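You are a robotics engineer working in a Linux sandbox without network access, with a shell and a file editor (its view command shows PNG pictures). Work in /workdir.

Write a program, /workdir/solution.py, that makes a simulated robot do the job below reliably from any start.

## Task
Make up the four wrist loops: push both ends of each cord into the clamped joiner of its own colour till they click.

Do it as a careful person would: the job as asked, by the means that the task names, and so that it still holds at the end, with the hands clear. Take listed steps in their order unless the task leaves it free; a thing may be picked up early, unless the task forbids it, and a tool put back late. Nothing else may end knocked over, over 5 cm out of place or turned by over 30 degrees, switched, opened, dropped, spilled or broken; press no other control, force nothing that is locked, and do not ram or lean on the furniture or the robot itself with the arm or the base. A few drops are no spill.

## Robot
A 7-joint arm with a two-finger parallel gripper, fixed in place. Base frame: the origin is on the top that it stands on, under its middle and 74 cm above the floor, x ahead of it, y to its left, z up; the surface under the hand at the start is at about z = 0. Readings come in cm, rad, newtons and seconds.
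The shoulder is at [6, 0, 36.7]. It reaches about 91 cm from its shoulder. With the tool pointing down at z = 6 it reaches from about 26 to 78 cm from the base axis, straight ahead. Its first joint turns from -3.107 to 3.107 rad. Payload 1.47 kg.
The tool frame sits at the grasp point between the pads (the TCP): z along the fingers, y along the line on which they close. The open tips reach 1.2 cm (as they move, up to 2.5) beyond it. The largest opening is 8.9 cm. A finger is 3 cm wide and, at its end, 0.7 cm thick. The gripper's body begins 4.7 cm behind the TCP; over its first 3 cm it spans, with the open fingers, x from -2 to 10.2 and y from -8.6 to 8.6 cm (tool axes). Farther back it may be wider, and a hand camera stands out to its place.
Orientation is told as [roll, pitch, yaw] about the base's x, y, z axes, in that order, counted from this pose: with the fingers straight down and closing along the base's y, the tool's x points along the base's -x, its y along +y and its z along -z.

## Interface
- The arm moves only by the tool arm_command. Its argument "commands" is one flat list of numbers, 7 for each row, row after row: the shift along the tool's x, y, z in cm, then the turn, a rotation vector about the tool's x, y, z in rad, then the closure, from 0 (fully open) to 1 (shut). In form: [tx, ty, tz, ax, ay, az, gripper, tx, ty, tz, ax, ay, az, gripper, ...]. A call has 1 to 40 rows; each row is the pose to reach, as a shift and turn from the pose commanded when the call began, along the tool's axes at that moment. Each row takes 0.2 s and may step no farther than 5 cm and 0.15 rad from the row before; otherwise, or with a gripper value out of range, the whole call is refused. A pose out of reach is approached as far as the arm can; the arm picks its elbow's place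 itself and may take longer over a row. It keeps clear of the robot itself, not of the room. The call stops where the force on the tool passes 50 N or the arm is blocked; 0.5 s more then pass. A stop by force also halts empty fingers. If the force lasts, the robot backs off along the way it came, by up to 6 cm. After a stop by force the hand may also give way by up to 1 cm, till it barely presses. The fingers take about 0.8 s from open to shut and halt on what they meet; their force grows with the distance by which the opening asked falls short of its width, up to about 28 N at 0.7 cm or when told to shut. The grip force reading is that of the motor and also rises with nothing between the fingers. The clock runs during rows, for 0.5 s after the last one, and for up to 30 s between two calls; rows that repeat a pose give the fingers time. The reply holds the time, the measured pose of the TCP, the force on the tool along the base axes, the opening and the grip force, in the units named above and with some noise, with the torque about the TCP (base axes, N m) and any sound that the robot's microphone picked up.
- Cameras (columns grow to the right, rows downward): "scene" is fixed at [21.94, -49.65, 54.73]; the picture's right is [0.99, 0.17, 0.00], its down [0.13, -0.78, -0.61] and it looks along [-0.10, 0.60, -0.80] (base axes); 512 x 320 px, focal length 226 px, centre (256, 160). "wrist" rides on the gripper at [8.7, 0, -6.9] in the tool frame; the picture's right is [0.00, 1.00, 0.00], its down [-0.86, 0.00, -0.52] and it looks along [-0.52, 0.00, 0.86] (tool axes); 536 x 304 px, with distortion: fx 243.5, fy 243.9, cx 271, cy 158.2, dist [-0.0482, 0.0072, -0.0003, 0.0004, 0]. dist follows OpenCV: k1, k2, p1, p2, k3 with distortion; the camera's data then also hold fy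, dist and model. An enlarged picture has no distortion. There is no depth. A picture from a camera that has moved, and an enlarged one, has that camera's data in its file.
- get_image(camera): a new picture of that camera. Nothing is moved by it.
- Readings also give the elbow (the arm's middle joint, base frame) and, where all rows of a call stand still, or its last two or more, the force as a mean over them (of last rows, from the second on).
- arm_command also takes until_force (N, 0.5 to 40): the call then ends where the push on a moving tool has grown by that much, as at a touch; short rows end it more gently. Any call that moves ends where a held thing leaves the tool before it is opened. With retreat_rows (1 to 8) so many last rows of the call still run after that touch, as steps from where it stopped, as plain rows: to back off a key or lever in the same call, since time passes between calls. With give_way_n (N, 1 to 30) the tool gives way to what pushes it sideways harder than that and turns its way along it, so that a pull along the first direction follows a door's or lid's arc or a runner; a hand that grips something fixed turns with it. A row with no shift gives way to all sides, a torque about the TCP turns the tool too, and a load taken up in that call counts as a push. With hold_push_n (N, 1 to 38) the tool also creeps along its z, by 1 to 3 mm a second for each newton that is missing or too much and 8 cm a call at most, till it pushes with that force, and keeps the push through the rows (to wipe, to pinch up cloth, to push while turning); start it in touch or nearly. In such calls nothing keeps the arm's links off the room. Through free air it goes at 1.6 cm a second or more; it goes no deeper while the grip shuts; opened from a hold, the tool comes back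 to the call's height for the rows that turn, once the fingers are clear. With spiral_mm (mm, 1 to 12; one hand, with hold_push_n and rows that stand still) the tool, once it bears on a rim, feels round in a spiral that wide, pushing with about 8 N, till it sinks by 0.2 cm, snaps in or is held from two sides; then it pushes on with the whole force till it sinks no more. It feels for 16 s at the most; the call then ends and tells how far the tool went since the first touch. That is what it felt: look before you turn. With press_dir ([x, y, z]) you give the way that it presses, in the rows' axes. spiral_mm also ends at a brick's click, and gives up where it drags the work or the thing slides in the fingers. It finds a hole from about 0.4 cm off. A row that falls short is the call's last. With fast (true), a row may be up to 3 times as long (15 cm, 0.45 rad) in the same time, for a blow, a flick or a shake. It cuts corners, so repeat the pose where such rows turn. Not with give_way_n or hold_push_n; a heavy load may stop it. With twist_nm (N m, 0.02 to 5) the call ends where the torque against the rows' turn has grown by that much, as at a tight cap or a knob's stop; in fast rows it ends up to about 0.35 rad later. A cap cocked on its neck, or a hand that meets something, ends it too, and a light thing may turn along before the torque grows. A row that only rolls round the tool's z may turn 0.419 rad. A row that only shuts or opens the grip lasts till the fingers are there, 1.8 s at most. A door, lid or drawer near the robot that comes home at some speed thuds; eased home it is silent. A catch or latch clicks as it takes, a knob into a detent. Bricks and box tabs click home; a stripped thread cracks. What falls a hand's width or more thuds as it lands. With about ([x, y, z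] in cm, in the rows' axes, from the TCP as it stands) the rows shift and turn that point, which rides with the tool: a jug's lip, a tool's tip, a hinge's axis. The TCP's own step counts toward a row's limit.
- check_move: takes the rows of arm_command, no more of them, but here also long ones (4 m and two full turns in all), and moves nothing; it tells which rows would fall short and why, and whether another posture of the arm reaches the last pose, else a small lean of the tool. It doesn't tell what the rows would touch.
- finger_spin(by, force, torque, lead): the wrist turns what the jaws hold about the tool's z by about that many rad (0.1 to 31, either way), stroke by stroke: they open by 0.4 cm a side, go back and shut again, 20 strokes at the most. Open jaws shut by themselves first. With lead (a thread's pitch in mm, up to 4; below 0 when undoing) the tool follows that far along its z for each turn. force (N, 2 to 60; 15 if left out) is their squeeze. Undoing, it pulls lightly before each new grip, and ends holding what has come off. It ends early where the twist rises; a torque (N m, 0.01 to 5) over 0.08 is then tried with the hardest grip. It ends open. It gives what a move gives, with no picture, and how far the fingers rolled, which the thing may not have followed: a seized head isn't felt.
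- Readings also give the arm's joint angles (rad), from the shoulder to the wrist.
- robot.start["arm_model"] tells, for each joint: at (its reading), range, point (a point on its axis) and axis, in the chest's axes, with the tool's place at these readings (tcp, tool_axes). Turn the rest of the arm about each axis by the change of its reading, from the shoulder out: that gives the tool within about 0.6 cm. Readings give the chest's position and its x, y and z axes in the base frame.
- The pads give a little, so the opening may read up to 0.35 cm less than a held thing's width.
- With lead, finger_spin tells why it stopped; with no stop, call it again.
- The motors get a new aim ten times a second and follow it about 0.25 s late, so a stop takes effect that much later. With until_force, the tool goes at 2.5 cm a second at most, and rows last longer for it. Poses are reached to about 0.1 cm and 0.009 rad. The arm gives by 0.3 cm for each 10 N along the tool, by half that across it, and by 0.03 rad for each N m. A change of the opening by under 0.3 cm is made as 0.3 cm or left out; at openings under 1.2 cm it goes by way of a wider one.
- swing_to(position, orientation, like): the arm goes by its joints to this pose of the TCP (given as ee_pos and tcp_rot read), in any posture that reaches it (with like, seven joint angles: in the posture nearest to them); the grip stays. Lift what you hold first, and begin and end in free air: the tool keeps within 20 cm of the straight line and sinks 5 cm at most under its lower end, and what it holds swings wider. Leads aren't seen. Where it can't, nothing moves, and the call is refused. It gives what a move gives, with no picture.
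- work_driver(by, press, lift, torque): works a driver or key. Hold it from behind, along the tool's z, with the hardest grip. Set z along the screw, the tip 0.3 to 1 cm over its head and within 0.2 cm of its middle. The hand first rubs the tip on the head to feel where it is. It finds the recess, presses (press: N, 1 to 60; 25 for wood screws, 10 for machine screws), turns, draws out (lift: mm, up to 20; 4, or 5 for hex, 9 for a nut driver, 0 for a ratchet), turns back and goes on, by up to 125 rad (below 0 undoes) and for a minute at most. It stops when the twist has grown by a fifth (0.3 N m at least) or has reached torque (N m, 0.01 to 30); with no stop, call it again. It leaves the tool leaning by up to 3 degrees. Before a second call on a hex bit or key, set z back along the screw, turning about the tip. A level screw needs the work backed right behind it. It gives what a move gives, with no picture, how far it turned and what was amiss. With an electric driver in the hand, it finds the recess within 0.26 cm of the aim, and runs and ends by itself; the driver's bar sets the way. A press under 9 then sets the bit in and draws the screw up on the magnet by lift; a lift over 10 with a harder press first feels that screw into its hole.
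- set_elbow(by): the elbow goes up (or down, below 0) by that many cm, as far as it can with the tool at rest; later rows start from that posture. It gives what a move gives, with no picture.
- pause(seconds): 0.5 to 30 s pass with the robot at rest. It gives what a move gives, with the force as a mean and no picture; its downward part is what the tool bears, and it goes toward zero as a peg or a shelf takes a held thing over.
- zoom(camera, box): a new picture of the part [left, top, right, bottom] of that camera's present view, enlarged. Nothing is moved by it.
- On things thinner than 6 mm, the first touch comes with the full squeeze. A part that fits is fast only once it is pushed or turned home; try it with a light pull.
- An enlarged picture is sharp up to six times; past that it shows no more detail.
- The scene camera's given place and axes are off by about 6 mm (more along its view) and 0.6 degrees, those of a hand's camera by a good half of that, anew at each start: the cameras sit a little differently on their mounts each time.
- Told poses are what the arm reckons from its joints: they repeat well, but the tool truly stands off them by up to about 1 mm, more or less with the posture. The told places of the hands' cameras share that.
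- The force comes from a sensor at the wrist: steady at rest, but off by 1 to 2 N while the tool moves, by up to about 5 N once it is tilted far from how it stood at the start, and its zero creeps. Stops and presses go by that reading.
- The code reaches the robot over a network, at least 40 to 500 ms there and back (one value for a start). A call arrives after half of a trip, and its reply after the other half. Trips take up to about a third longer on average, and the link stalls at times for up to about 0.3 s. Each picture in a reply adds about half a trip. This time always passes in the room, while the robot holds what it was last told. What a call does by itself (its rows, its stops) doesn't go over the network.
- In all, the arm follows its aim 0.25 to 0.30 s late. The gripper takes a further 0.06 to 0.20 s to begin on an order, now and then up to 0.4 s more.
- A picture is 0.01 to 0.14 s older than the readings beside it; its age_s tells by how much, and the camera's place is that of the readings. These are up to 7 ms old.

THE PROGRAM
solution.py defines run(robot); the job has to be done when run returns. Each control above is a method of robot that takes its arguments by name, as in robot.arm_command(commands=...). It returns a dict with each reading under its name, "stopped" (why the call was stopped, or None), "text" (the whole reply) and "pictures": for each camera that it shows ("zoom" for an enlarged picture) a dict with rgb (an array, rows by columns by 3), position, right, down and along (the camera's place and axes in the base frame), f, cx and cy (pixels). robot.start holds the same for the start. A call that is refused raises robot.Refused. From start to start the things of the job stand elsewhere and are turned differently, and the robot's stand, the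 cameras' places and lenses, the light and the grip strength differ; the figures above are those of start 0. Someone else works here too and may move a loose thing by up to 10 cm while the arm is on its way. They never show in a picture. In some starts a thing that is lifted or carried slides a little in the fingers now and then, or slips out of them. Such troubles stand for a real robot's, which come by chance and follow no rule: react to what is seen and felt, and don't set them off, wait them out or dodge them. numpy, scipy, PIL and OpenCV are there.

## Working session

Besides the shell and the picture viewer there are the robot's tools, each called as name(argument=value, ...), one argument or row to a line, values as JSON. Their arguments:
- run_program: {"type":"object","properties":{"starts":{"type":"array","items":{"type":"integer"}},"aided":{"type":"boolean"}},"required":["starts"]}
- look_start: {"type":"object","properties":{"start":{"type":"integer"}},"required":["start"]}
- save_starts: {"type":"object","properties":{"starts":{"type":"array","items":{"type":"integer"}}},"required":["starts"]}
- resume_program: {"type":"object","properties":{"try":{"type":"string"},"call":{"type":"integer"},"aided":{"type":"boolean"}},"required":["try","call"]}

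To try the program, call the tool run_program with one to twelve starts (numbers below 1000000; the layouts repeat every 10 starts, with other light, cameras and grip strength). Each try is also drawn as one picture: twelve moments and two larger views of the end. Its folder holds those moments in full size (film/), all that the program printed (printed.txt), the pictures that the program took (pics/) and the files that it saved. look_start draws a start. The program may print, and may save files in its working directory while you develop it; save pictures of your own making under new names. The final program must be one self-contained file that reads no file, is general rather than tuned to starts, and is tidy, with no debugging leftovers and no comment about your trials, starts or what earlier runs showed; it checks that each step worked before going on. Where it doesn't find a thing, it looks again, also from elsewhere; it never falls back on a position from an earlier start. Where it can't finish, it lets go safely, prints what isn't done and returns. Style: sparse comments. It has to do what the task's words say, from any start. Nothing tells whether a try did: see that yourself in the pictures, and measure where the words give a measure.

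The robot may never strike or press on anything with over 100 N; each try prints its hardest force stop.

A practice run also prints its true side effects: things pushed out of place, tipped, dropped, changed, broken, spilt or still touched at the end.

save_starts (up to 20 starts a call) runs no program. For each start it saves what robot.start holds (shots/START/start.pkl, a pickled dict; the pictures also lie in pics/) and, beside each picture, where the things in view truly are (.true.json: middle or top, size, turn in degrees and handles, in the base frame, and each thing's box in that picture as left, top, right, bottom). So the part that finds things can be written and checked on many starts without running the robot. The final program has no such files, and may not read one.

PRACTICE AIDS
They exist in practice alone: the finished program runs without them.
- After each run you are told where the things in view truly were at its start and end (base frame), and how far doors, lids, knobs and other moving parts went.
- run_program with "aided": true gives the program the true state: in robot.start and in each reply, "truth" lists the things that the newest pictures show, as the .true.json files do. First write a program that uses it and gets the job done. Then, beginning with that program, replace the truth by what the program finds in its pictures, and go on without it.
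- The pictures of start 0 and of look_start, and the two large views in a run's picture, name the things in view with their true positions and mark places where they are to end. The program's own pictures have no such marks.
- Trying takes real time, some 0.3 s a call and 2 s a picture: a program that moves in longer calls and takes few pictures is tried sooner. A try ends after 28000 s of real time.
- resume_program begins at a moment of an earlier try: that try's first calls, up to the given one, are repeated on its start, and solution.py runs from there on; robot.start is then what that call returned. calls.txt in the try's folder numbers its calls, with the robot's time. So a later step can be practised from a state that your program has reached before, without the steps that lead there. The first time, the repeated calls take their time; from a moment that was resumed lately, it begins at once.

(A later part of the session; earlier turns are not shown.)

View /workdir/pics/m.png

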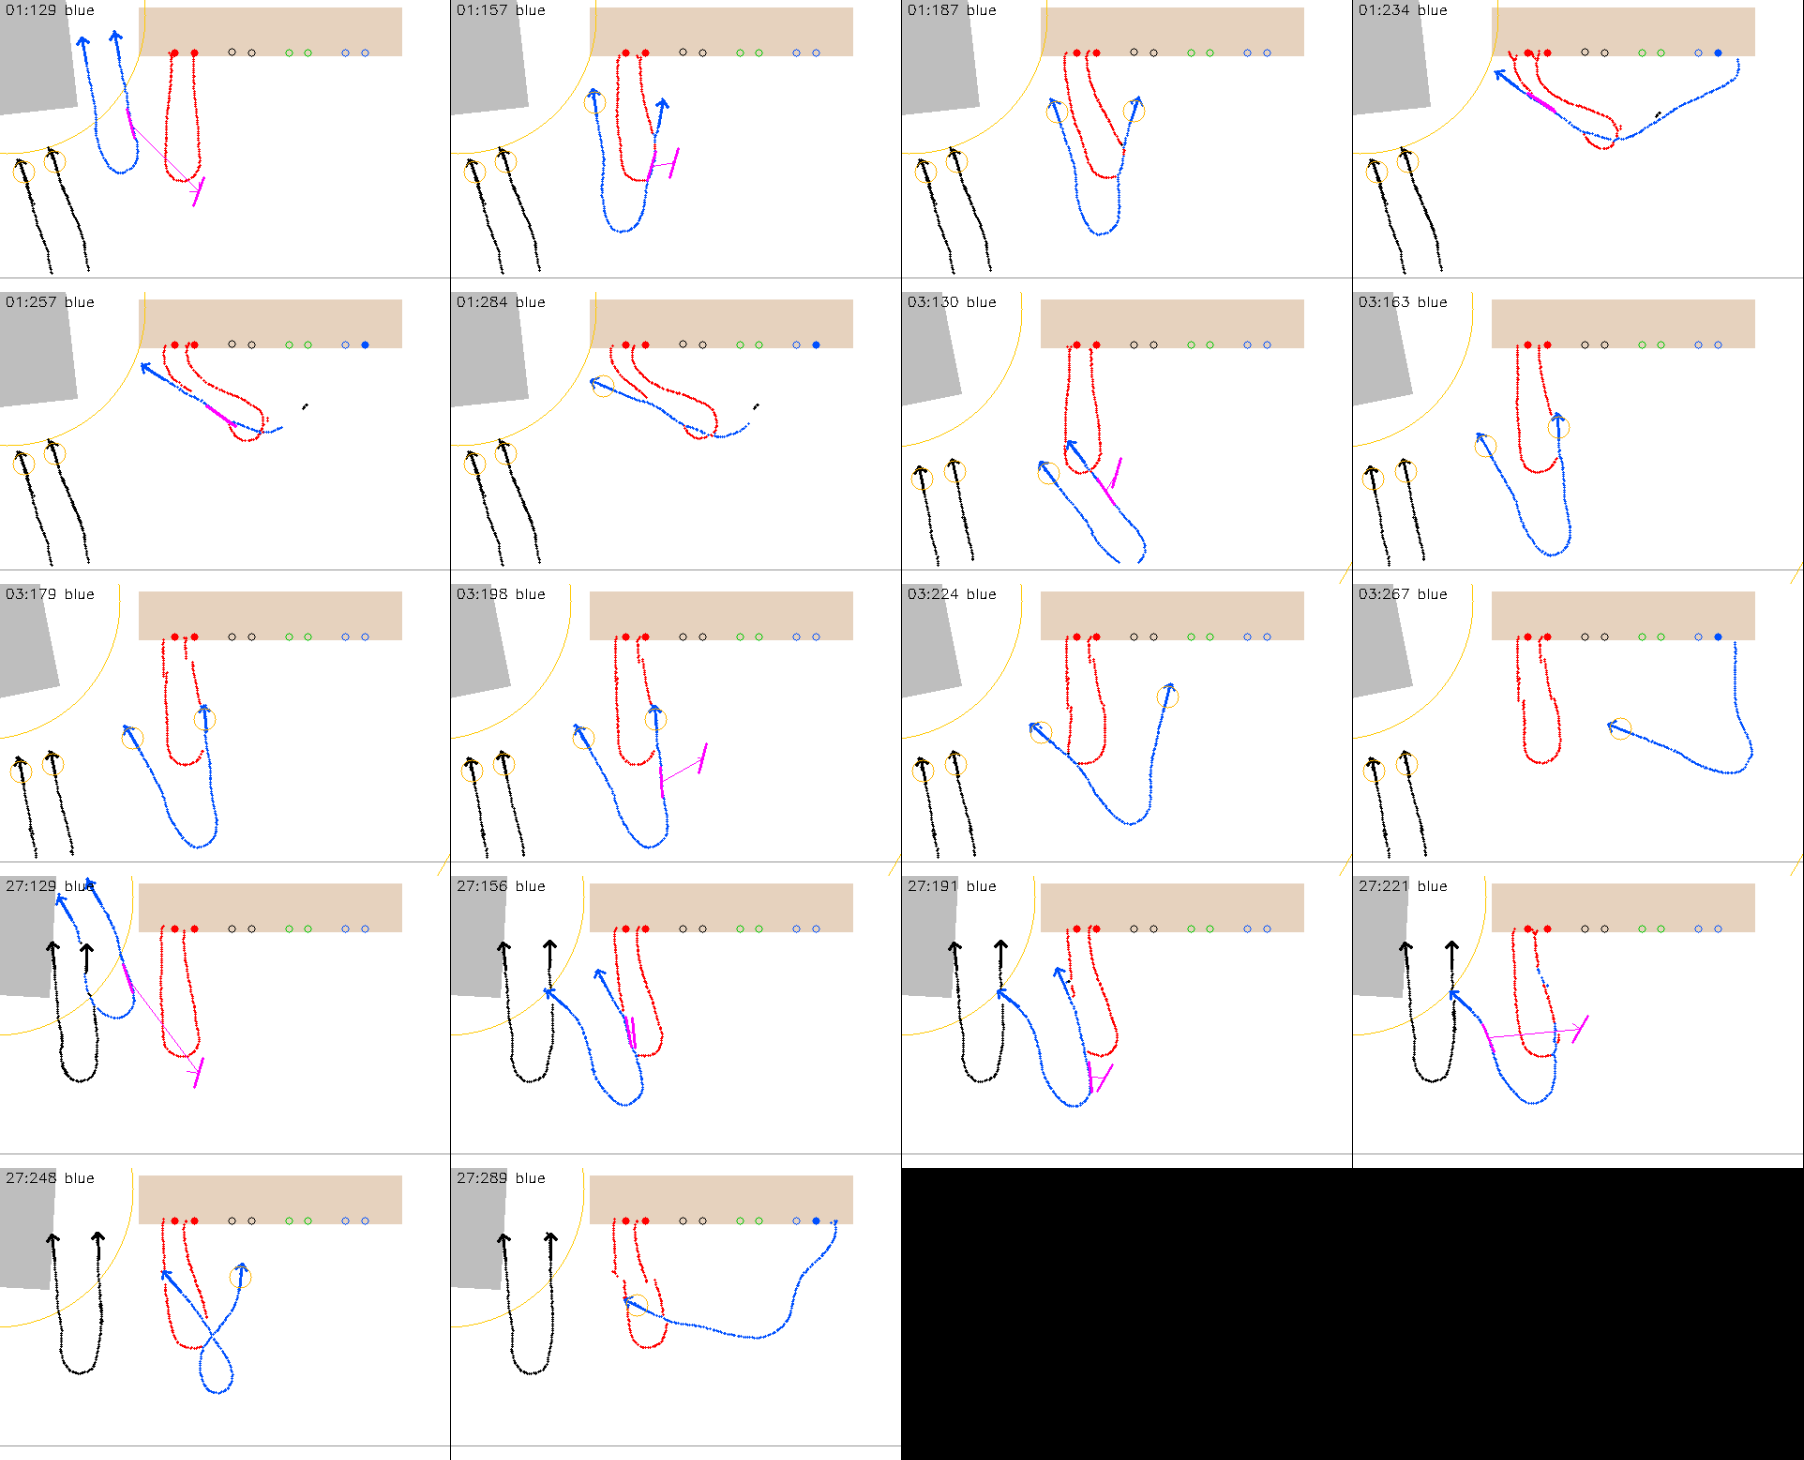

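```bash
cd /workdir && wc -l parts/*.py && cat parts/a_head.py parts/e_job.py
```

```text
  288 parts/a_head.py
   64 parts/b_rail.py
  216 parts/c_cords.py
  269 parts/d_arm.py
  586 parts/e_job.py
   57 parts/x_collect.py
   16 parts/x_far.py
   42 parts/x_faults.py
   37 parts/x_faults_old.py
   81 parts/z_debug.py
 1656 total
"""Makes up four wrist loops: both ends of each cord go into the joiner of its colour.

Lengths are in cm, angles in rad, and all places are in the robot's base frame.
"""
import copy
import itertools

import cv2
import numpy as np
from scipy import ndimage
from scipy.optimize import least_squares
from scipy.spatial import cKDTree
from scipy.spatial.transform import Rotation

COLOURS = ("red", "black", "green", "blue")
UP = np.array([0.0, 0.0, 1.0])
TOOL_DOWN = np.diag([-1.0, 1.0, -1.0])

SHOULDER = np.array([6.0, 0.0, 0.0])
STAND = np.array([[-13.5, -13.0], [14.0, 21.0]])
SHOULDER_HEIGHT = 36.7
UPPER_ARM, FOREARM = 29.8, 35.1
ELBOW_BACK = 6.0
LEAST_SPAN, MOST_SPAN = 15.8, 64.0
LEAST_TWIST, MOST_TWIST = 0.25, 2 * np.pi - 0.25
FULL_OPENING = 8.88
FINGER_TIP = 2.52
FINGER_HALF_WIDTH = 1.5
FINGER_THICKNESS = 0.7
# The outline of the gripper's body with its camera, and the wrist, in the tool's axes.
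HAND = np.array([[x, side * y, -6] for x, y in ((-3, 3), (-2, 7.5), (2, 7.5), (6, 5), (11, 2)) for side in (-1, 1)]
                + [[0, 0, 0], [0, 0, -24.7]])
DRAG_HEIGHT = 7.0
TRAVEL_HEIGHT = 9.5
HOVER_HEIGHT = 12.0

TABLE_DEPTH = 30.0
JOINER_PITCH = 7.6
HOLE_PITCH = 2.6
HOLE_HEIGHT = 3.0
RIM_RADIUS = 0.36

PLUG_RADIUS = 0.5
PLUG_TIP = 1.75
PIN_LENGTH = 1.1
ENTERED = 0.2
CORD_LENGTH = 34.0
CORD_RADIUS = 0.17
POINTS_PER_CORD = 130
GRIP_BACK, GRIP_DEPTH = 1.1, 2.2
SIGHT_RANGE = 48.0
PATIENCE = 8
MOST_SETBACKS = 24
MOST_STEPS = 80
# A plug's radius along its axis, from the cord behind it to the pin's tip.
STATIONS = np.arange(-3.8, PLUG_TIP + 0.01, 0.075)
RADII = np.interp(STATIONS, [-1.76, -1.74, -1.15, 0.64, 0.66, 1.4, 1.75], [0.17, 0.31, 0.5, 0.5, 0.26, 0.28, 0.1])
# Spots (ahead, aside, weight) that a plug covers (+) or leaves bare (-).
PROBES = np.array([(a, b, 1) for a in (-1.1, -0.55, 0, 0.5) for b in (-0.3, 0.3)]
                  + [(a, 0, 2) for a in (-3.0, -2.5, -2.0, 1.0, 1.4)]
                  + [(a, b, -1) for a in (-2.4, -1.0, 0.2, 1.5) for b in (-0.9, 0.9)]
                  + [(a, b, -1) for a in (2.3, 2.8) for b in (-0.3, 0, 0.3)]).T


def heading(angle):
    return np.stack([np.cos(angle), np.sin(angle), np.zeros(np.shape(angle))], -1)


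def wrap(angle):
    return (angle + np.pi) % (2 * np.pi) - np.pi


def polar(point):
    x, y = point[..., 0] - SHOULDER[0], point[..., 1] - SHOULDER[1]
    return np.hypot(x, y), np.arctan2(y, x)


def twist_at(point, yaw):
    """A yaw counted from the radial direction; the wrist's range is nearly 0 to 2 pi of it."""
    return (yaw - polar(point)[1]) % (2 * np.pi)


def apart(points, others):
    return np.linalg.norm(points[..., :2] - others[..., :2], axis=-1)


def gaps(points, others):
    """Level distance from each point to the nearest of the others."""
    return cKDTree(others[:, :2]).query(points[:, :2])[0]


def excess(value, low, high=np.inf):
    return abs(value - np.clip(value, low, high))


def stand_distance(points):
    """Level distance from the plate that carries the robot."""
    outside = np.maximum(STAND[0] - points[..., :2], points[..., :2] - STAND[1])
    return np.linalg.norm(np.maximum(outside, 0), axis=-1)


def turn(vector):
    return Rotation.from_rotvec(vector).as_matrix()


def tool_axes(yaw, lean=0.0):
    """Fingers down, the camera looking along yaw; a positive lean raises its view."""
    return turn(UP * yaw) @ turn([0.0, -lean, 0.0]) @ TOOL_DOWN


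def ramp(value, low, high):
    return np.clip((value - low) / (high - low), 0.0, 1.0)


def blur(image, sigma):
    return cv2.GaussianBlur(image, (0, 0), sigma)


def sample(image, pixels):
    pixels = np.asarray(pixels, float)
    return ndimage.map_coordinates(image, [pixels[..., 1], pixels[..., 0]], order=1, mode="nearest")


class View:
    """A picture with its camera. mount corrects the camera's place (3) and turn (3) in its own axes."""

    def __init__(self, picture, mount=np.zeros(6)):
        self.rgb = np.asarray(picture["rgb"], np.float32)[..., :3]
        self.told_position = np.array(picture["position"], float)
        axes = np.array([picture[k] for k in ("right", "down", "along")], float).T
        self.told_axes = Rotation.from_matrix(axes).as_matrix()
        self.focal = np.array([picture["f"], picture.get("fy", picture["f"])], float)
        self.centre = np.array([picture["cx"], picture["cy"]], float)
        self.dist = np.array(picture.get("dist", np.zeros(5)), float)
        self.hidden = np.zeros(self.rgb.shape[:2], np.uint8)
        self.set_mount(mount)

    def set_mount(self, mount):
        self.position = self.told_position + self.told_axes @ mount[:3]
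        self.axes = self.told_axes @ turn(mount[3:])

    def project(self, points):
        local = (np.asarray(points, float) - self.position) @ self.axes
        depth = np.maximum(local[..., 2], 1e-3)
        x, y = local[..., 0] / depth, local[..., 1] / depth
        r2 = np.minimum(x * x + y * y, 3.0)
        k1, k2, p1, p2, k3 = self.dist
        scale = 1 + r2 * (k1 + r2 * (k2 + r2 * k3))
        bent = np.stack([x * scale + 2 * p1 * x * y + p2 * (r2 + 2 * x * x),
                         y * scale + 2 * p2 * x * y + p1 * (r2 + 2 * y * y)], -1)
        return np.where(local[..., 2:] > 1.0, bent * self.focal + self.centre, -1e3)

    def holds(self, pixels, margin=0):
        size = np.array(self.rgb.shape[1::-1]) - 1
        return np.all((pixels >= margin) & (pixels <= size - margin), -1)

    def warp(self, points):
        """The picture at a grid of points, and which of them it covers."""
        pixels = self.project(points).astype(np.float32)
        patch = cv2.remap(self.rgb, pixels, None, cv2.INTER_LINEAR, borderMode=cv2.BORDER_REPLICATE)
        return patch, self.holds(pixels)

    def shows(self, points):
        """Which points lie in the picture, hidden neither by the fingers nor by the robot's stand."""
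        pixels = self.project(points)
        column, row = np.moveaxis(np.clip(pixels, 0, np.array(self.rgb.shape[1::-1]) - 1).astype(int), -1, 0)
        shown = self.holds(pixels, 1) & (self.hidden[row, column] == 0)
        for z in (6.5, 10.5):
            share = (z - points[..., 2:]) / (self.position[2] - points[..., 2:])
            shown &= stand_distance(points + share * (self.position - points)) > 0.7
        return shown


class Grid:
    """A level square raster round a point."""

    def __init__(self, centre, half, step):
        self.step = step
        self.origin = np.asarray(centre, float)[:2] - half
        self.size = int(2 * half / step) + 1

    def points(self, z):
        x, y = np.meshgrid(*(o + self.step * np.arange(self.size) for o in self.origin))
        return np.stack([x, y, np.full_like(x, z)], -1)

    def pixels(self, points):
        return (np.asarray(points)[..., :2] - self.origin) / self.step

    def place(self, row, column, z=0.0):
        return np.array([*(self.origin + self.step * np.array([column, row])), z])


def log_colours(rgb):
    logs = np.log(rgb + 8.0)
    return logs[..., 0] - logs[..., 1], logs[..., 2] - logs[..., 1], logs[..., 1]


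def is_wood(rgb):
    warm, cool, _ = log_colours(rgb)
    shiny = (cool < -0.25) & (warm < -0.4 * cool)
    return ((cool < -0.55) | shiny) & (warm > -0.05) & (warm < 0.45) & (rgb[..., 1] > 35)


def wood_colour(rgb):
    wood = is_wood(rgb)
    return np.median(rgb[wood], 0) if wood.sum() > 200 else np.float32([220, 185, 70])


def colour_maps(rgb, wood):
    """How much each pixel looks like each colour (0 to 1), judged against the table's wood."""
    warm, cool, light = log_colours(rgb)
    wood_warm, _, wood_light = log_colours(wood)
    warm, light = warm - wood_warm, light - wood_light
    bluish = ramp(cool, -0.15, 0.1)
    return {"red": ramp(warm, 0.15, 0.6) * ramp(cool, -0.9, -0.6),
            "green": ramp(-warm, 0.12, 0.55) * (1 - bluish),
            "blue": ramp(-warm, 0.25, 0.55) * bluish,
            "black": ramp(-light, 0.3, 1.0) * ramp(cool, -0.7, -0.25) * ramp(-abs(warm + 0.12), -0.5, -0.3)}


class Rail:
    """The clamp: the middle of its row of holes, and the heading in which ends go in."""

    def __init__(self, x, y, yaw, z=HOLE_HEIGHT):
        self.middle = np.array([x, y, z])
        self.yaw = yaw
        self.inward = heading(yaw)
        self.along = heading(yaw - np.pi / 2)

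    def joiner(self, colour):
        return self.middle + self.along * JOINER_PITCH * (COLOURS.index(colour) - 1.5)

    def hole(self, colour, side):
        return self.joiner(colour) + self.along * side * HOLE_PITCH / 2

    def holes(self):
        return np.array([self.hole(colour, side) for colour in COLOURS for side in (-1, 1)])

    def place(self, along, out, z=0.0):
        return (self.middle + self.along * along - self.inward * out) * [1, 1, 0] + UP * z

    def before(self, colour, out):
        return (self.joiner(colour) - self.inward * out) * [1, 1, 0]

    def local(self, points):
        """Distance along the rail, and out in front of it."""
        offset = np.asarray(points)[..., :2] - self.middle[:2]
        return offset @ self.along[:2], -offset @ self.inward[:2]

    def distance(self, points):
        """Level distance from the clamp."""
        along, out = self.local(points)
        return np.hypot(np.maximum(abs(along) - 17.5, 0), np.maximum(abs(out + 2.7) - 3.2, 0))

    def covers(self, points):
        """Which points lie under the clamp's board, which the joiners overhang."""
        return (self.distance(points) < 0.1) & (self.local(points)[1] < -0.9)


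def find_rail(view):
    """The rail's rough pose from its row of coloured joiners, and how well it fits (0 to 1)."""
    grid = Grid([0, 0], 85, 0.4)
    patch, seen = view.warp(grid.points(3.5))
    wood = wood_colour(patch[seen]) if seen.any() else wood_colour(view.rgb)
    maps = {k: blur(m * seen, 1.5) for k, m in colour_maps(patch, wood).items()}
    warm, cool, _ = log_colours(patch)
    maps["black"] = blur(ramp(cool, -0.45, -0.15) * ramp(-patch[..., 0] / wood[0], -0.9, -0.5) * seen, 1.5)
    brown = blur(ramp(warm - cool, 0.2, 0.45) * seen, 1.5)
    table = blur(np.float32(is_wood(patch) & seen), 3)
    rows, columns = np.nonzero(maps["green"] > 0.25)
    if not len(rows):
        return None, 0.0
    seeds = np.stack([columns, rows], -1)
    best = (None, 0.0)
    for yaw in np.radians(np.arange(0, 360, 2)):
        inward, along = heading(yaw)[:2], heading(yaw - np.pi / 2)[:2]

        def at(image, slot, back=0.0):
            return sample(image, seeds + (along * (slot - 2) * JOINER_PITCH + inward * back) / grid.step)

        fit = np.prod([at(maps[colour], slot) for slot, colour in enumerate(COLOURS)], 0) ** 0.25
        fit *= np.mean([at(brown, slot) for slot in (-0.55, 0.5, 1.5, 2.5, 3.55)], 0)
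        fit *= np.mean([at(table, slot, -7) for slot in range(4)], 0)
        k = np.argmax(fit)
        if fit[k] > best[1]:
            middle = grid.place(rows[k], columns[k])[:2] - along * JOINER_PITCH / 2 - inward * 1.2
            best = (Rail(*middle, yaw), fit[k])
    return best


class Trouble(Exception):
    """The job cannot go on."""


def patch_of(centre, radius):
    return np.array([centre + radius * share * heading(angle)
                     for angle in np.arange(8) * np.pi / 4 for share in (0.4, 0.7, 1.0)]) * [1, 1, 0]


def on_table(point, eye):
    """Where a raised point seems to lie, seen from eye."""
    return eye + (point - eye) * (eye[2] - PLUG_RADIUS) / (eye[2] - point[2])


def free_width(colour, points, middle, yaw):
    """How far either side of a grip on a cord stays clear of these cord points."""
    ahead, aside = Plug(*middle[:2], yaw).local(points)
    near, between = abs(ahead) < FINGER_HALF_WIDTH + 0.4, abs(aside) < 0.62
    if np.sum(near & between & (points[:, 3] != COLOURS.index(colour))) > 4:
        return 0.0
    return np.min(abs(aside[near & ~between]), initial=9.0)


class Job:
    def __init__(self, robot):
        self.robot = robot
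        self.arm = Arm(robot)
        self.rail = None
        self.seated = {colour: [] for colour in COLOURS}
        self.plugs = {colour: [] for colour in COLOURS}
        self.points = np.zeros((0, 4))
        self.eye = None
        self.setbacks = dict.fromkeys(COLOURS, 0)
        self.fumbles = dict.fromkeys(COLOURS, 0)
        self.snags = np.zeros((0, 3))
        self.chance = np.random.default_rng(0)

    def has_room(self, position, axes):
        """Whether the hand keeps off the stand, the card behind the rail and whatever is beyond the work."""
        hand = position + HAND @ axes.T
        along, out = self.rail.local(hand)
        behind = np.where(abs(along) < 28, np.minimum(7 + 0.35 * hand[:, 2], 15), 15)
        return np.all((out > -behind) & (polar(hand)[0] < 86) & ((stand_distance(hand) > 1) | (hand[:, 2] > 15)))

    def suits(self, position, axes):
        """Whether a pose seems within the arm's range."""
        span, back = fold(position, axes)
        twist = twist_at(position, yaw_of(axes))
        return (LEAST_TWIST <= twist <= MOST_TWIST and LEAST_SPAN - 0.3 < span < MOST_SPAN + 0.3
                and back < ELBOW_BACK + 1 and self.has_room(position, axes))

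    def rest_station(self):
        """In free air before the rail, with the upper arm upright."""
        return SHOULDER + heading(polar(self.rail.place(0, 20))[1]) * 42 + UP * 20, self.rail.yaw, 0.0

    def go(self, station):
        """Takes the empty hand to a station by a way that has room; returns whether it arrived."""
        self.arm.rise()
        for way in ((station,), (self.rest_station(), station)):
            if all(self.has_room(*pose) for pose in self.arm.route(way)[2:]):
                return self.arm.travel(*way)
        return False

    def hover_over(self, centre, axes):
        """Goes over a spot; returns whether the hand can come down on it from there."""
        high = centre * [1, 1, 0] + UP * HOVER_HEIGHT
        return self.go((high, yaw_of(axes), 0.0)) and self.arm.can_reach(*pose_round(centre, axes, 1.8))

    def locate_rail(self):
        arm = self.arm
        found = [find_rail(View(picture)) for picture in self.robot.start["pictures"].values()]
        self.rail, fit = max(found, key=lambda result: result[1])
        radius, bearing = polar(arm.position)
        height = UP * max(arm.position[2], 26)
        radius = np.clip(radius, 38, 55)
        for swing in (-0.5, 0.0, -1.0, -1.5, 0.4):
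            if fit > 0.35:
                break
            arm.glide((SHOULDER + heading(swing) * radius + height, None, 0.0))
            self.rail, fit = max((find_rail(arm.picture(camera)) for camera in ("scene", "wrist")), key=lambda r: r[1])
        if fit <= 0.35:
            raise Trouble("the joiners were not found")
        front = SHOULDER + heading(polar(self.rail.place(0, 16))[1]) * radius + height
< truncated lines 386-608 >
...f, hole, lean):
        rail = self.rail
        return eased(hole + GRIP_DEPTH * UP - 2 * rail.inward, tool_axes(rail.yaw, lean), rail.inward)

    def line_up(self, hole, tip, axes):
        """Sets the tip just before the hole as the camera sees it; returns the hole's place."""
        arm, rail = self.arm, self.rail
        if arm.straight(hole - 1.8 * rail.inward - axes @ tip, axes, step=1.0, rest=1, until_force=5):
            return None
        score, points = rim_scores(arm.close_up(hole, 10), rail, hole, 0.3, 0.3)
        if score.max() > 0.4:
            hole = hole + rail.along * (rail.along @ (point_at(points, peak(score)) - hole))
        position = hole - 0.25 * rail.inward - axes @ tip
        arm.straight(position, axes, step=0.5, rest=1)
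        arm.settle(position, axes)
        return hole

    def press(self, hole, tip, axes, from_behind=False):
        """Pushes in small steps with the tool kept to its axes; returns whether it clicked, and the tip's depth."""
        arm, inward = self.arm, self.rail.inward
        arm.straight(arm.position, rest=2, loaded=True)
        idle, aside = arm.force, np.zeros(3)
        arm.sounds.clear()
        for _ in range(30):
            level = turn(0.7 * Rotation.from_matrix(axes @ arm.true_axes.T).as_rotvec())
            shift = aside + inward * (0.18 - aside @ inward)
            stopped = arm.straight(arm.position + shift, level @ arm.axes, rest=2, loaded=True)
            load, offset = arm.force - idle, arm.true_position + arm.true_axes @ tip - hole
            push, depth = -load @ inward, offset @ inward
            # A plug held by its barrel guides the hand; one pushed from behind must be kept on its axis.
            aside = -0.7 * offset if from_behind else 0.013 * load
            hardest = 38 if from_behind else 14 if depth < ENTERED else 30
            if arm.heard_click() or stopped or depth > PIN_LENGTH + 0.25 or push > hardest:
                break
        arm.straight(arm.true_position, arm.true_axes, rest=1, loaded=True)
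        return arm.heard_click(), depth

    def rear_push(self, hole, aside):
        """Takes a half-seated plug by its tapered tail, where the pads cannot slip, and pushes it home."""
        arm, axes = self.arm, self.push_axes(hole, 0.0)
        for back in (4.15, 4.55, 4.95):
            arm.open_to(1.6)
            arm.settle(hole - axes @ [-back, aside, GRIP_DEPTH], axes)
            arm.open_to(0)
            if arm.width < 0.9:
                break
        if arm.width < 0.2:
            return False
        reach = FINGER_HALF_WIDTH + PLUG_TIP + np.interp(arm.width, [0.62, 1.0], [1.75, 1.15])
        width = arm.width
        clicked, depth = self.press(hole, np.array([-reach, aside, GRIP_DEPTH]), axes, from_behind=True)
        return clicked or (depth > PIN_LENGTH - 0.1 and arm.width < width + 0.05)

    def push_home(self, hole, tip, lean):
        axes = self.push_axes(hole, lean)
        hole = self.line_up(hole, tip, axes)
        if hole is None:
            return False
        clicked, depth = self.press(hole, tip, axes)
        return clicked or (depth > ENTERED and self.arm.width > 0.85 and self.rear_push(hole, tip[1]))

    def let_go(self):
        arm = self.arm
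        clear = arm.position + UP * 1.5
        arm.open_to(1.6)
        arm.straight(clear, eased(clear, tool_axes(yaw_of(arm.axes)), heading(yaw_of(arm.axes))))
        arm.rise()

    def fit_end(self, colour, plug):
        """One try at taking a plug from under the hand into its hole."""
        arm = self.arm
        side = -self.seated[colour][0] if self.seated[colour] else self.open_side(colour, plug)
        hole = self.rail.hole(colour, side)
        middle = self.grip_plug(colour, plug)
        if middle is None:
            return False
        hold = self.carry(colour, side, middle) and self.check_grip(middle)
        if hold and self.push_home(hole, *hold):
            self.seated[colour].append(side)
            self.snags = self.snags[:0]
            self.let_go()
            return True
        out = self.rail.local(arm.position)[1]
        if out < 8 and arm.straight(arm.position - self.rail.inward * (9 - out), step=0.5, until_force=12):
            self.let_go()
        else:
            self.set_down()
        return False

    def loose_ends(self, colour):
        """A cord's loose plugs, and its other ends in sight that lead neither to these nor into a hole."""
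        cord, ends = self.cord(colour), list(self.plugs[colour])
        known = [plug.middle for plug in ends] + [on_table(barrel, self.eye) for barrel in self.barrels(colour)]
        for seed in self.chance.permutation(cord)[:3]:
            paths = [trace(cord, seed, seed[2] + flip) for flip in (0, np.pi)]
            tips = [Plug(*path[-1, :3]) for path in paths if len(path)]
            for place in known:
                offs = [apart(tip.middle, place) + self.chance.uniform(0, 0.5 * self.setbacks[colour]) for tip in tips]
                if tips and min(offs) < 7 + 0.5 * self.setbacks[colour]:
                    del tips[np.argmin(offs)]
            ends += tips
        return ends

    def pinch_axes(self, spot, yaw):
        """The tool's axes for pinching a cord here, or None."""
        axes = eased(spot + UP * FINGER_TIP, tool_axes(yaw))
        upright = abs(axes[2, 1]) < 0.12 and abs(axes[2, 0]) < 0.3
        return axes if upright and self.suits(*pose_round(spot, axes, 1.8)) else None

    def best_move(self, colour, end, path, yaw, slack):
        """The cost, goal and turn of the best move for the last point of a path that starts at an end.

        slack is the length of cord beyond that point.
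        """
        rail, spot = self.rail, np.append(path[-1, :2], 0)
        x, y, spin = (a.ravel() for a in np.meshgrid(*[np.arange(-24.0, 25, 2)] * 2, np.arange(-2.4, 2.5, 0.3)))
        shift = np.column_stack([x, y, 0 * x])
        bearing = np.arctan2(*(end.middle - spot)[1::-1])
        *passing, plug = (spot + share * shift + apart(end.middle, spot) * heading(bearing + share * spin)
                          for share in (0.3, 0.6, 1.0))
        goal, moved = spot + shift, apart(plug, end.middle)
        carried = np.vstack([path[:, :3], end.place(np.arange(-1.5, 2, 0.5), 0.0)])
        lying = np.vstack([self.points[gaps(self.points, carried) > 0.6, :3], rail.holes()])
        room = np.minimum(stand_distance(plug) - 10, polar(plug)[0] - 22)
        cost = (0.25 * apart(goal, spot) + 1.5 * abs(spin) + 0.1 * apart(plug, rail.joiner(colour))
                + 1.5 * abs(twist_at(plug, end.yaw + spin) - twist_at(rail.middle, rail.yaw))
                + 3 * excess(gaps(plug, lying), 4) + 0.3 * excess(rail.local(goal)[1], 0, 18)
                + 5 * (excess(polar(plug)[0], 0, 62) + excess(rail.local(plug)[1], 7, 24) + excess(moved, 7))
                + 0.3 * excess(room, 7) ** 2 + 8 * excess(room, 0)
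                + 8 * np.sum([rail.distance(place) < 1 for place in passing], 0))
        # A leg that is laid across the other one springs back.
        cost += (1 + len(self.seated[colour])) * excess(-self.open_side(colour, end) * end.local(plug)[1], 0)
        if self.seated[colour]:
            cost[apart(goal, rail.joiner(colour)) > max(slack - 5, apart(spot, rail.joiner(colour)) - 1)] = np.inf
        twist = twist_at(spot, yaw) + spin - wrap(polar(goal)[1] - polar(spot)[1])
        cost[excess(twist, LEAST_TWIST, MOST_TWIST) + excess(rail.local(goal)[1], 4, 26) > 0] = np.inf
        cost += self.chance.uniform(0, 0.5 * self.setbacks[colour], len(cost))
        for k in np.argsort(cost)[:200]:
            if np.isfinite(cost[k]) and self.suits(goal[k] + UP * FINGER_TIP, tool_axes(yaw + spin[k])):
                return cost[k], goal[k], spin[k]
        return np.inf, spot, 0.0

    def moves(self, colour):
        """Ways to bring an end to free table by pinching the cord behind it: spot, yaw, goal, turn; the best first."""
        cord, rated = self.cord(colour), []
        for end in self.loose_ends(colour):
            path = trace(cord, end.place(-1.0, 0.0), end.yaw + np.pi)
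            if not len(path):
                continue
            others = self.points[gaps(self.points, path) > 0.45]
            whole, doubt = CORD_LENGTH, 0.4 * max(self.crossing(colour, end), 0)
            if end not in self.plugs[colour]:
                whole = min(path[-1, 3] + apart(path[-1], self.rail.joiner(colour)) + 1, CORD_LENGTH)
                doubt += 8 + excess(path[-1, 3], 26)
            for k in range(0, len(path), 2):
                spot, length = np.append(path[k, :2], 0), path[k, 3]
                free = free_width(colour, self.points, spot, path[k, 2])
                if (not 3 < length < 20 or free < 1.3 or in_line(cord, path[k], 1.7, 0.6).sum() < 8
                        or self.rail.distance(spot) < 3 or self.rail.local(spot)[1] > TABLE_DEPTH - 2):
                    continue
                risk = (doubt + 6 * excess(np.min(apart(others, spot), initial=free), 2.2)
                        + 10 * in_line(self.snags, path[k], 4, 1).sum() + 0.4 * length + excess(length, 0, 11))
                for yaw in (path[k, 2], path[k, 2] + np.pi):
                    axes = self.pinch_axes(spot, yaw)
                    if axes is not None:
                        cost, goal, spin = self.best_move(colour, end, path[:k + 1], yaw, whole - length)
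                        cost += risk + 40 * abs(axes[2, 1]) + self.chance.uniform(0, self.setbacks[colour])
                        rated.append((cost, (spot, yaw, goal, spin)))
        return [move for cost, move in sorted(rated, key=lambda pair: pair[0]) if np.isfinite(cost)]

    def pinch(self, colour, spot, yaw):
        arm = self.arm
        cord = Sight(arm.close_up(patch_of(spot, 3.5), 10), self.rail, spot, 7, 0.05, CORD_RADIUS).cords()
        cord = cord[(cord[:, 3] == COLOURS.index(colour)) & (abs(wrap(2 * (cord[:, 2] - yaw))) < 1.4)]
        if np.min(apart(cord, spot), initial=9) > 1.5:
            return False
        near = cord[apart(cord, cord[np.argmin(apart(cord, spot))]) < 1.3]
        spot = np.append(near[:, :2].mean(0), CORD_RADIUS)
        axes = self.pinch_axes(spot, yaw + np.angle(np.mean(np.exp(2j * (near[:, 2] - yaw)))) / 2)
        if axes is None or arm.shut_round(spot, axes, 1.8, gap=0.0) is None or not 0.2 < arm.width < 0.8:
            arm.open_to(1.8)
            return False
        return True

    def shift_cord(self, colour):
        """Moves a cord so that one of its ends can be gripped; returns where to look for it next."""
        arm = self.arm
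        for spot, yaw, goal, spin in self.moves(colour)[:12]:
            if self.hover_over(spot, self.pinch_axes(spot, yaw)):
                held = self.pinch(colour, spot, yaw)
                if (not held or arm.rise(DRAG_HEIGHT, until_force=8)
                        or arm.glide((goal + UP * DRAG_HEIGHT, yaw + spin, 0.0), until_force=5)):
                    self.snags = np.vstack([self.snags, spot])
                if held:
                    self.set_down(1.6)
                return arm.position
        return self.rail.before(colour, 14)

    def reach_plug(self, colour):
        """Takes the hand over the plug that is to go in next; returns it, or None."""
        for plug in sorted(self.plugs[colour], key=lambda end: self.crossing(colour, end)):
            if self.crossing(colour, plug) > 12 and self.setbacks[colour] < 2:
                break
            grip = self.grip_for(colour, plug, self.points)
            if grip and self.hover_over(*grip[:2]):
                return plug
        return None

    def work_on(self, colour):
        """One step towards a loop: fits an end if one can be gripped, or else moves the cord."""
        if not self.seated[colour] and not self.setbacks[colour]:
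            self.follow(colour)
        plug = self.reach_plug(colour) if self.fumbles[colour] < 2 else None
        fitted = plug is not None and self.fit_end(colour, plug)
        self.setbacks[colour] = 0 if fitted else self.setbacks[colour] + 1
        self.fumbles[colour] = 0 if fitted or plug is None else self.fumbles[colour] + 1
        if plug is None:
            self.find_again(colour, self.shift_cord(colour))
        elif not fitted:
            self.find_again(colour, self.arm.position)
        elif len(self.seated[colour]) < 2:
            self.find_again(colour, self.rail.before(colour, 15) - self.seated[colour][0] * 11 * self.rail.along)
        else:
            self.forget(colour)
            self.look_at(patch_of(self.rail.before(colour, 10), 11))

    def empty_holes(self, colours):
        """Looks down on these joiners; returns the holes, as (colour, side), that show no plug."""
        arm, rail = self.arm, self.rail
        ends = [(colour, side) for colour in colours for side in (-1, 1)]
        holes = np.array([rail.hole(*end) for end in ends])
        barrels = holes[:, None] - np.arange(1.0, 1.7, 0.1)[:, None] * rail.inward
        for swing, lean, behind in ((0.0, -0.25, 3.5), (1.4, 0.0, -2.0), (0.0, -0.3, 0.0)):
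            if self.go(arm.camera_station(holes.mean(0) + behind * rail.inward, rail.yaw + swing, lean, 20)):
                view = arm.close_up(barrels.reshape(-1, 3), 25)
                filled = ramp(unlike_wood(view, barrels)[0], 0.25, 0.6).mean(1)
                return [end for end, share in zip(ends, filled) if share < 0.4]
        return []

    def recount(self):
        """Strikes off the ends that have come out again; returns whether there were any."""
        empty = self.empty_holes(COLOURS[:2]) + self.empty_holes(COLOURS[2:])
        lost = [(colour, side) for colour, side in empty if side in self.seated[colour]]
        for colour, side in lost:
            self.seated[colour].remove(side)
            self.find_again(colour, self.rail.before(colour, 10))
        return bool(lost)

    def make_loops(self):
        self.arm.open_to(1.6)
        self.survey(COLOURS, self.rail.place(-40, 10))
        for _ in range(MOST_STEPS):
            open_loops = [c for c in COLOURS if len(self.seated[c]) < 2 and self.setbacks[c] < MOST_SETBACKS]
            if open_loops:
                self.work_on(min(open_loops, key=self.precedence))
            elif not self.recount():
                return

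    def withdraw(self):
        if self.arm.closure == 1:
            self.set_down()
        self.arm.rise()
        if self.rail is not None:
            self.go(self.rest_station())
        self.arm.open_to(FULL_OPENING)


def run(robot):
    job = Job(robot)
    try:
        job.locate_rail()
        job.measure_rail()
        job.make_loops()
    except (Trouble, robot.Refused) as trouble:
        print("Stopped:", trouble)
    job.withdraw()
    for colour in COLOURS:
        if len(job.seated[colour]) < 2:
            print(f"Not done: the {colour} loop has {len(job.seated[colour])} of its 2 ends in.")
```

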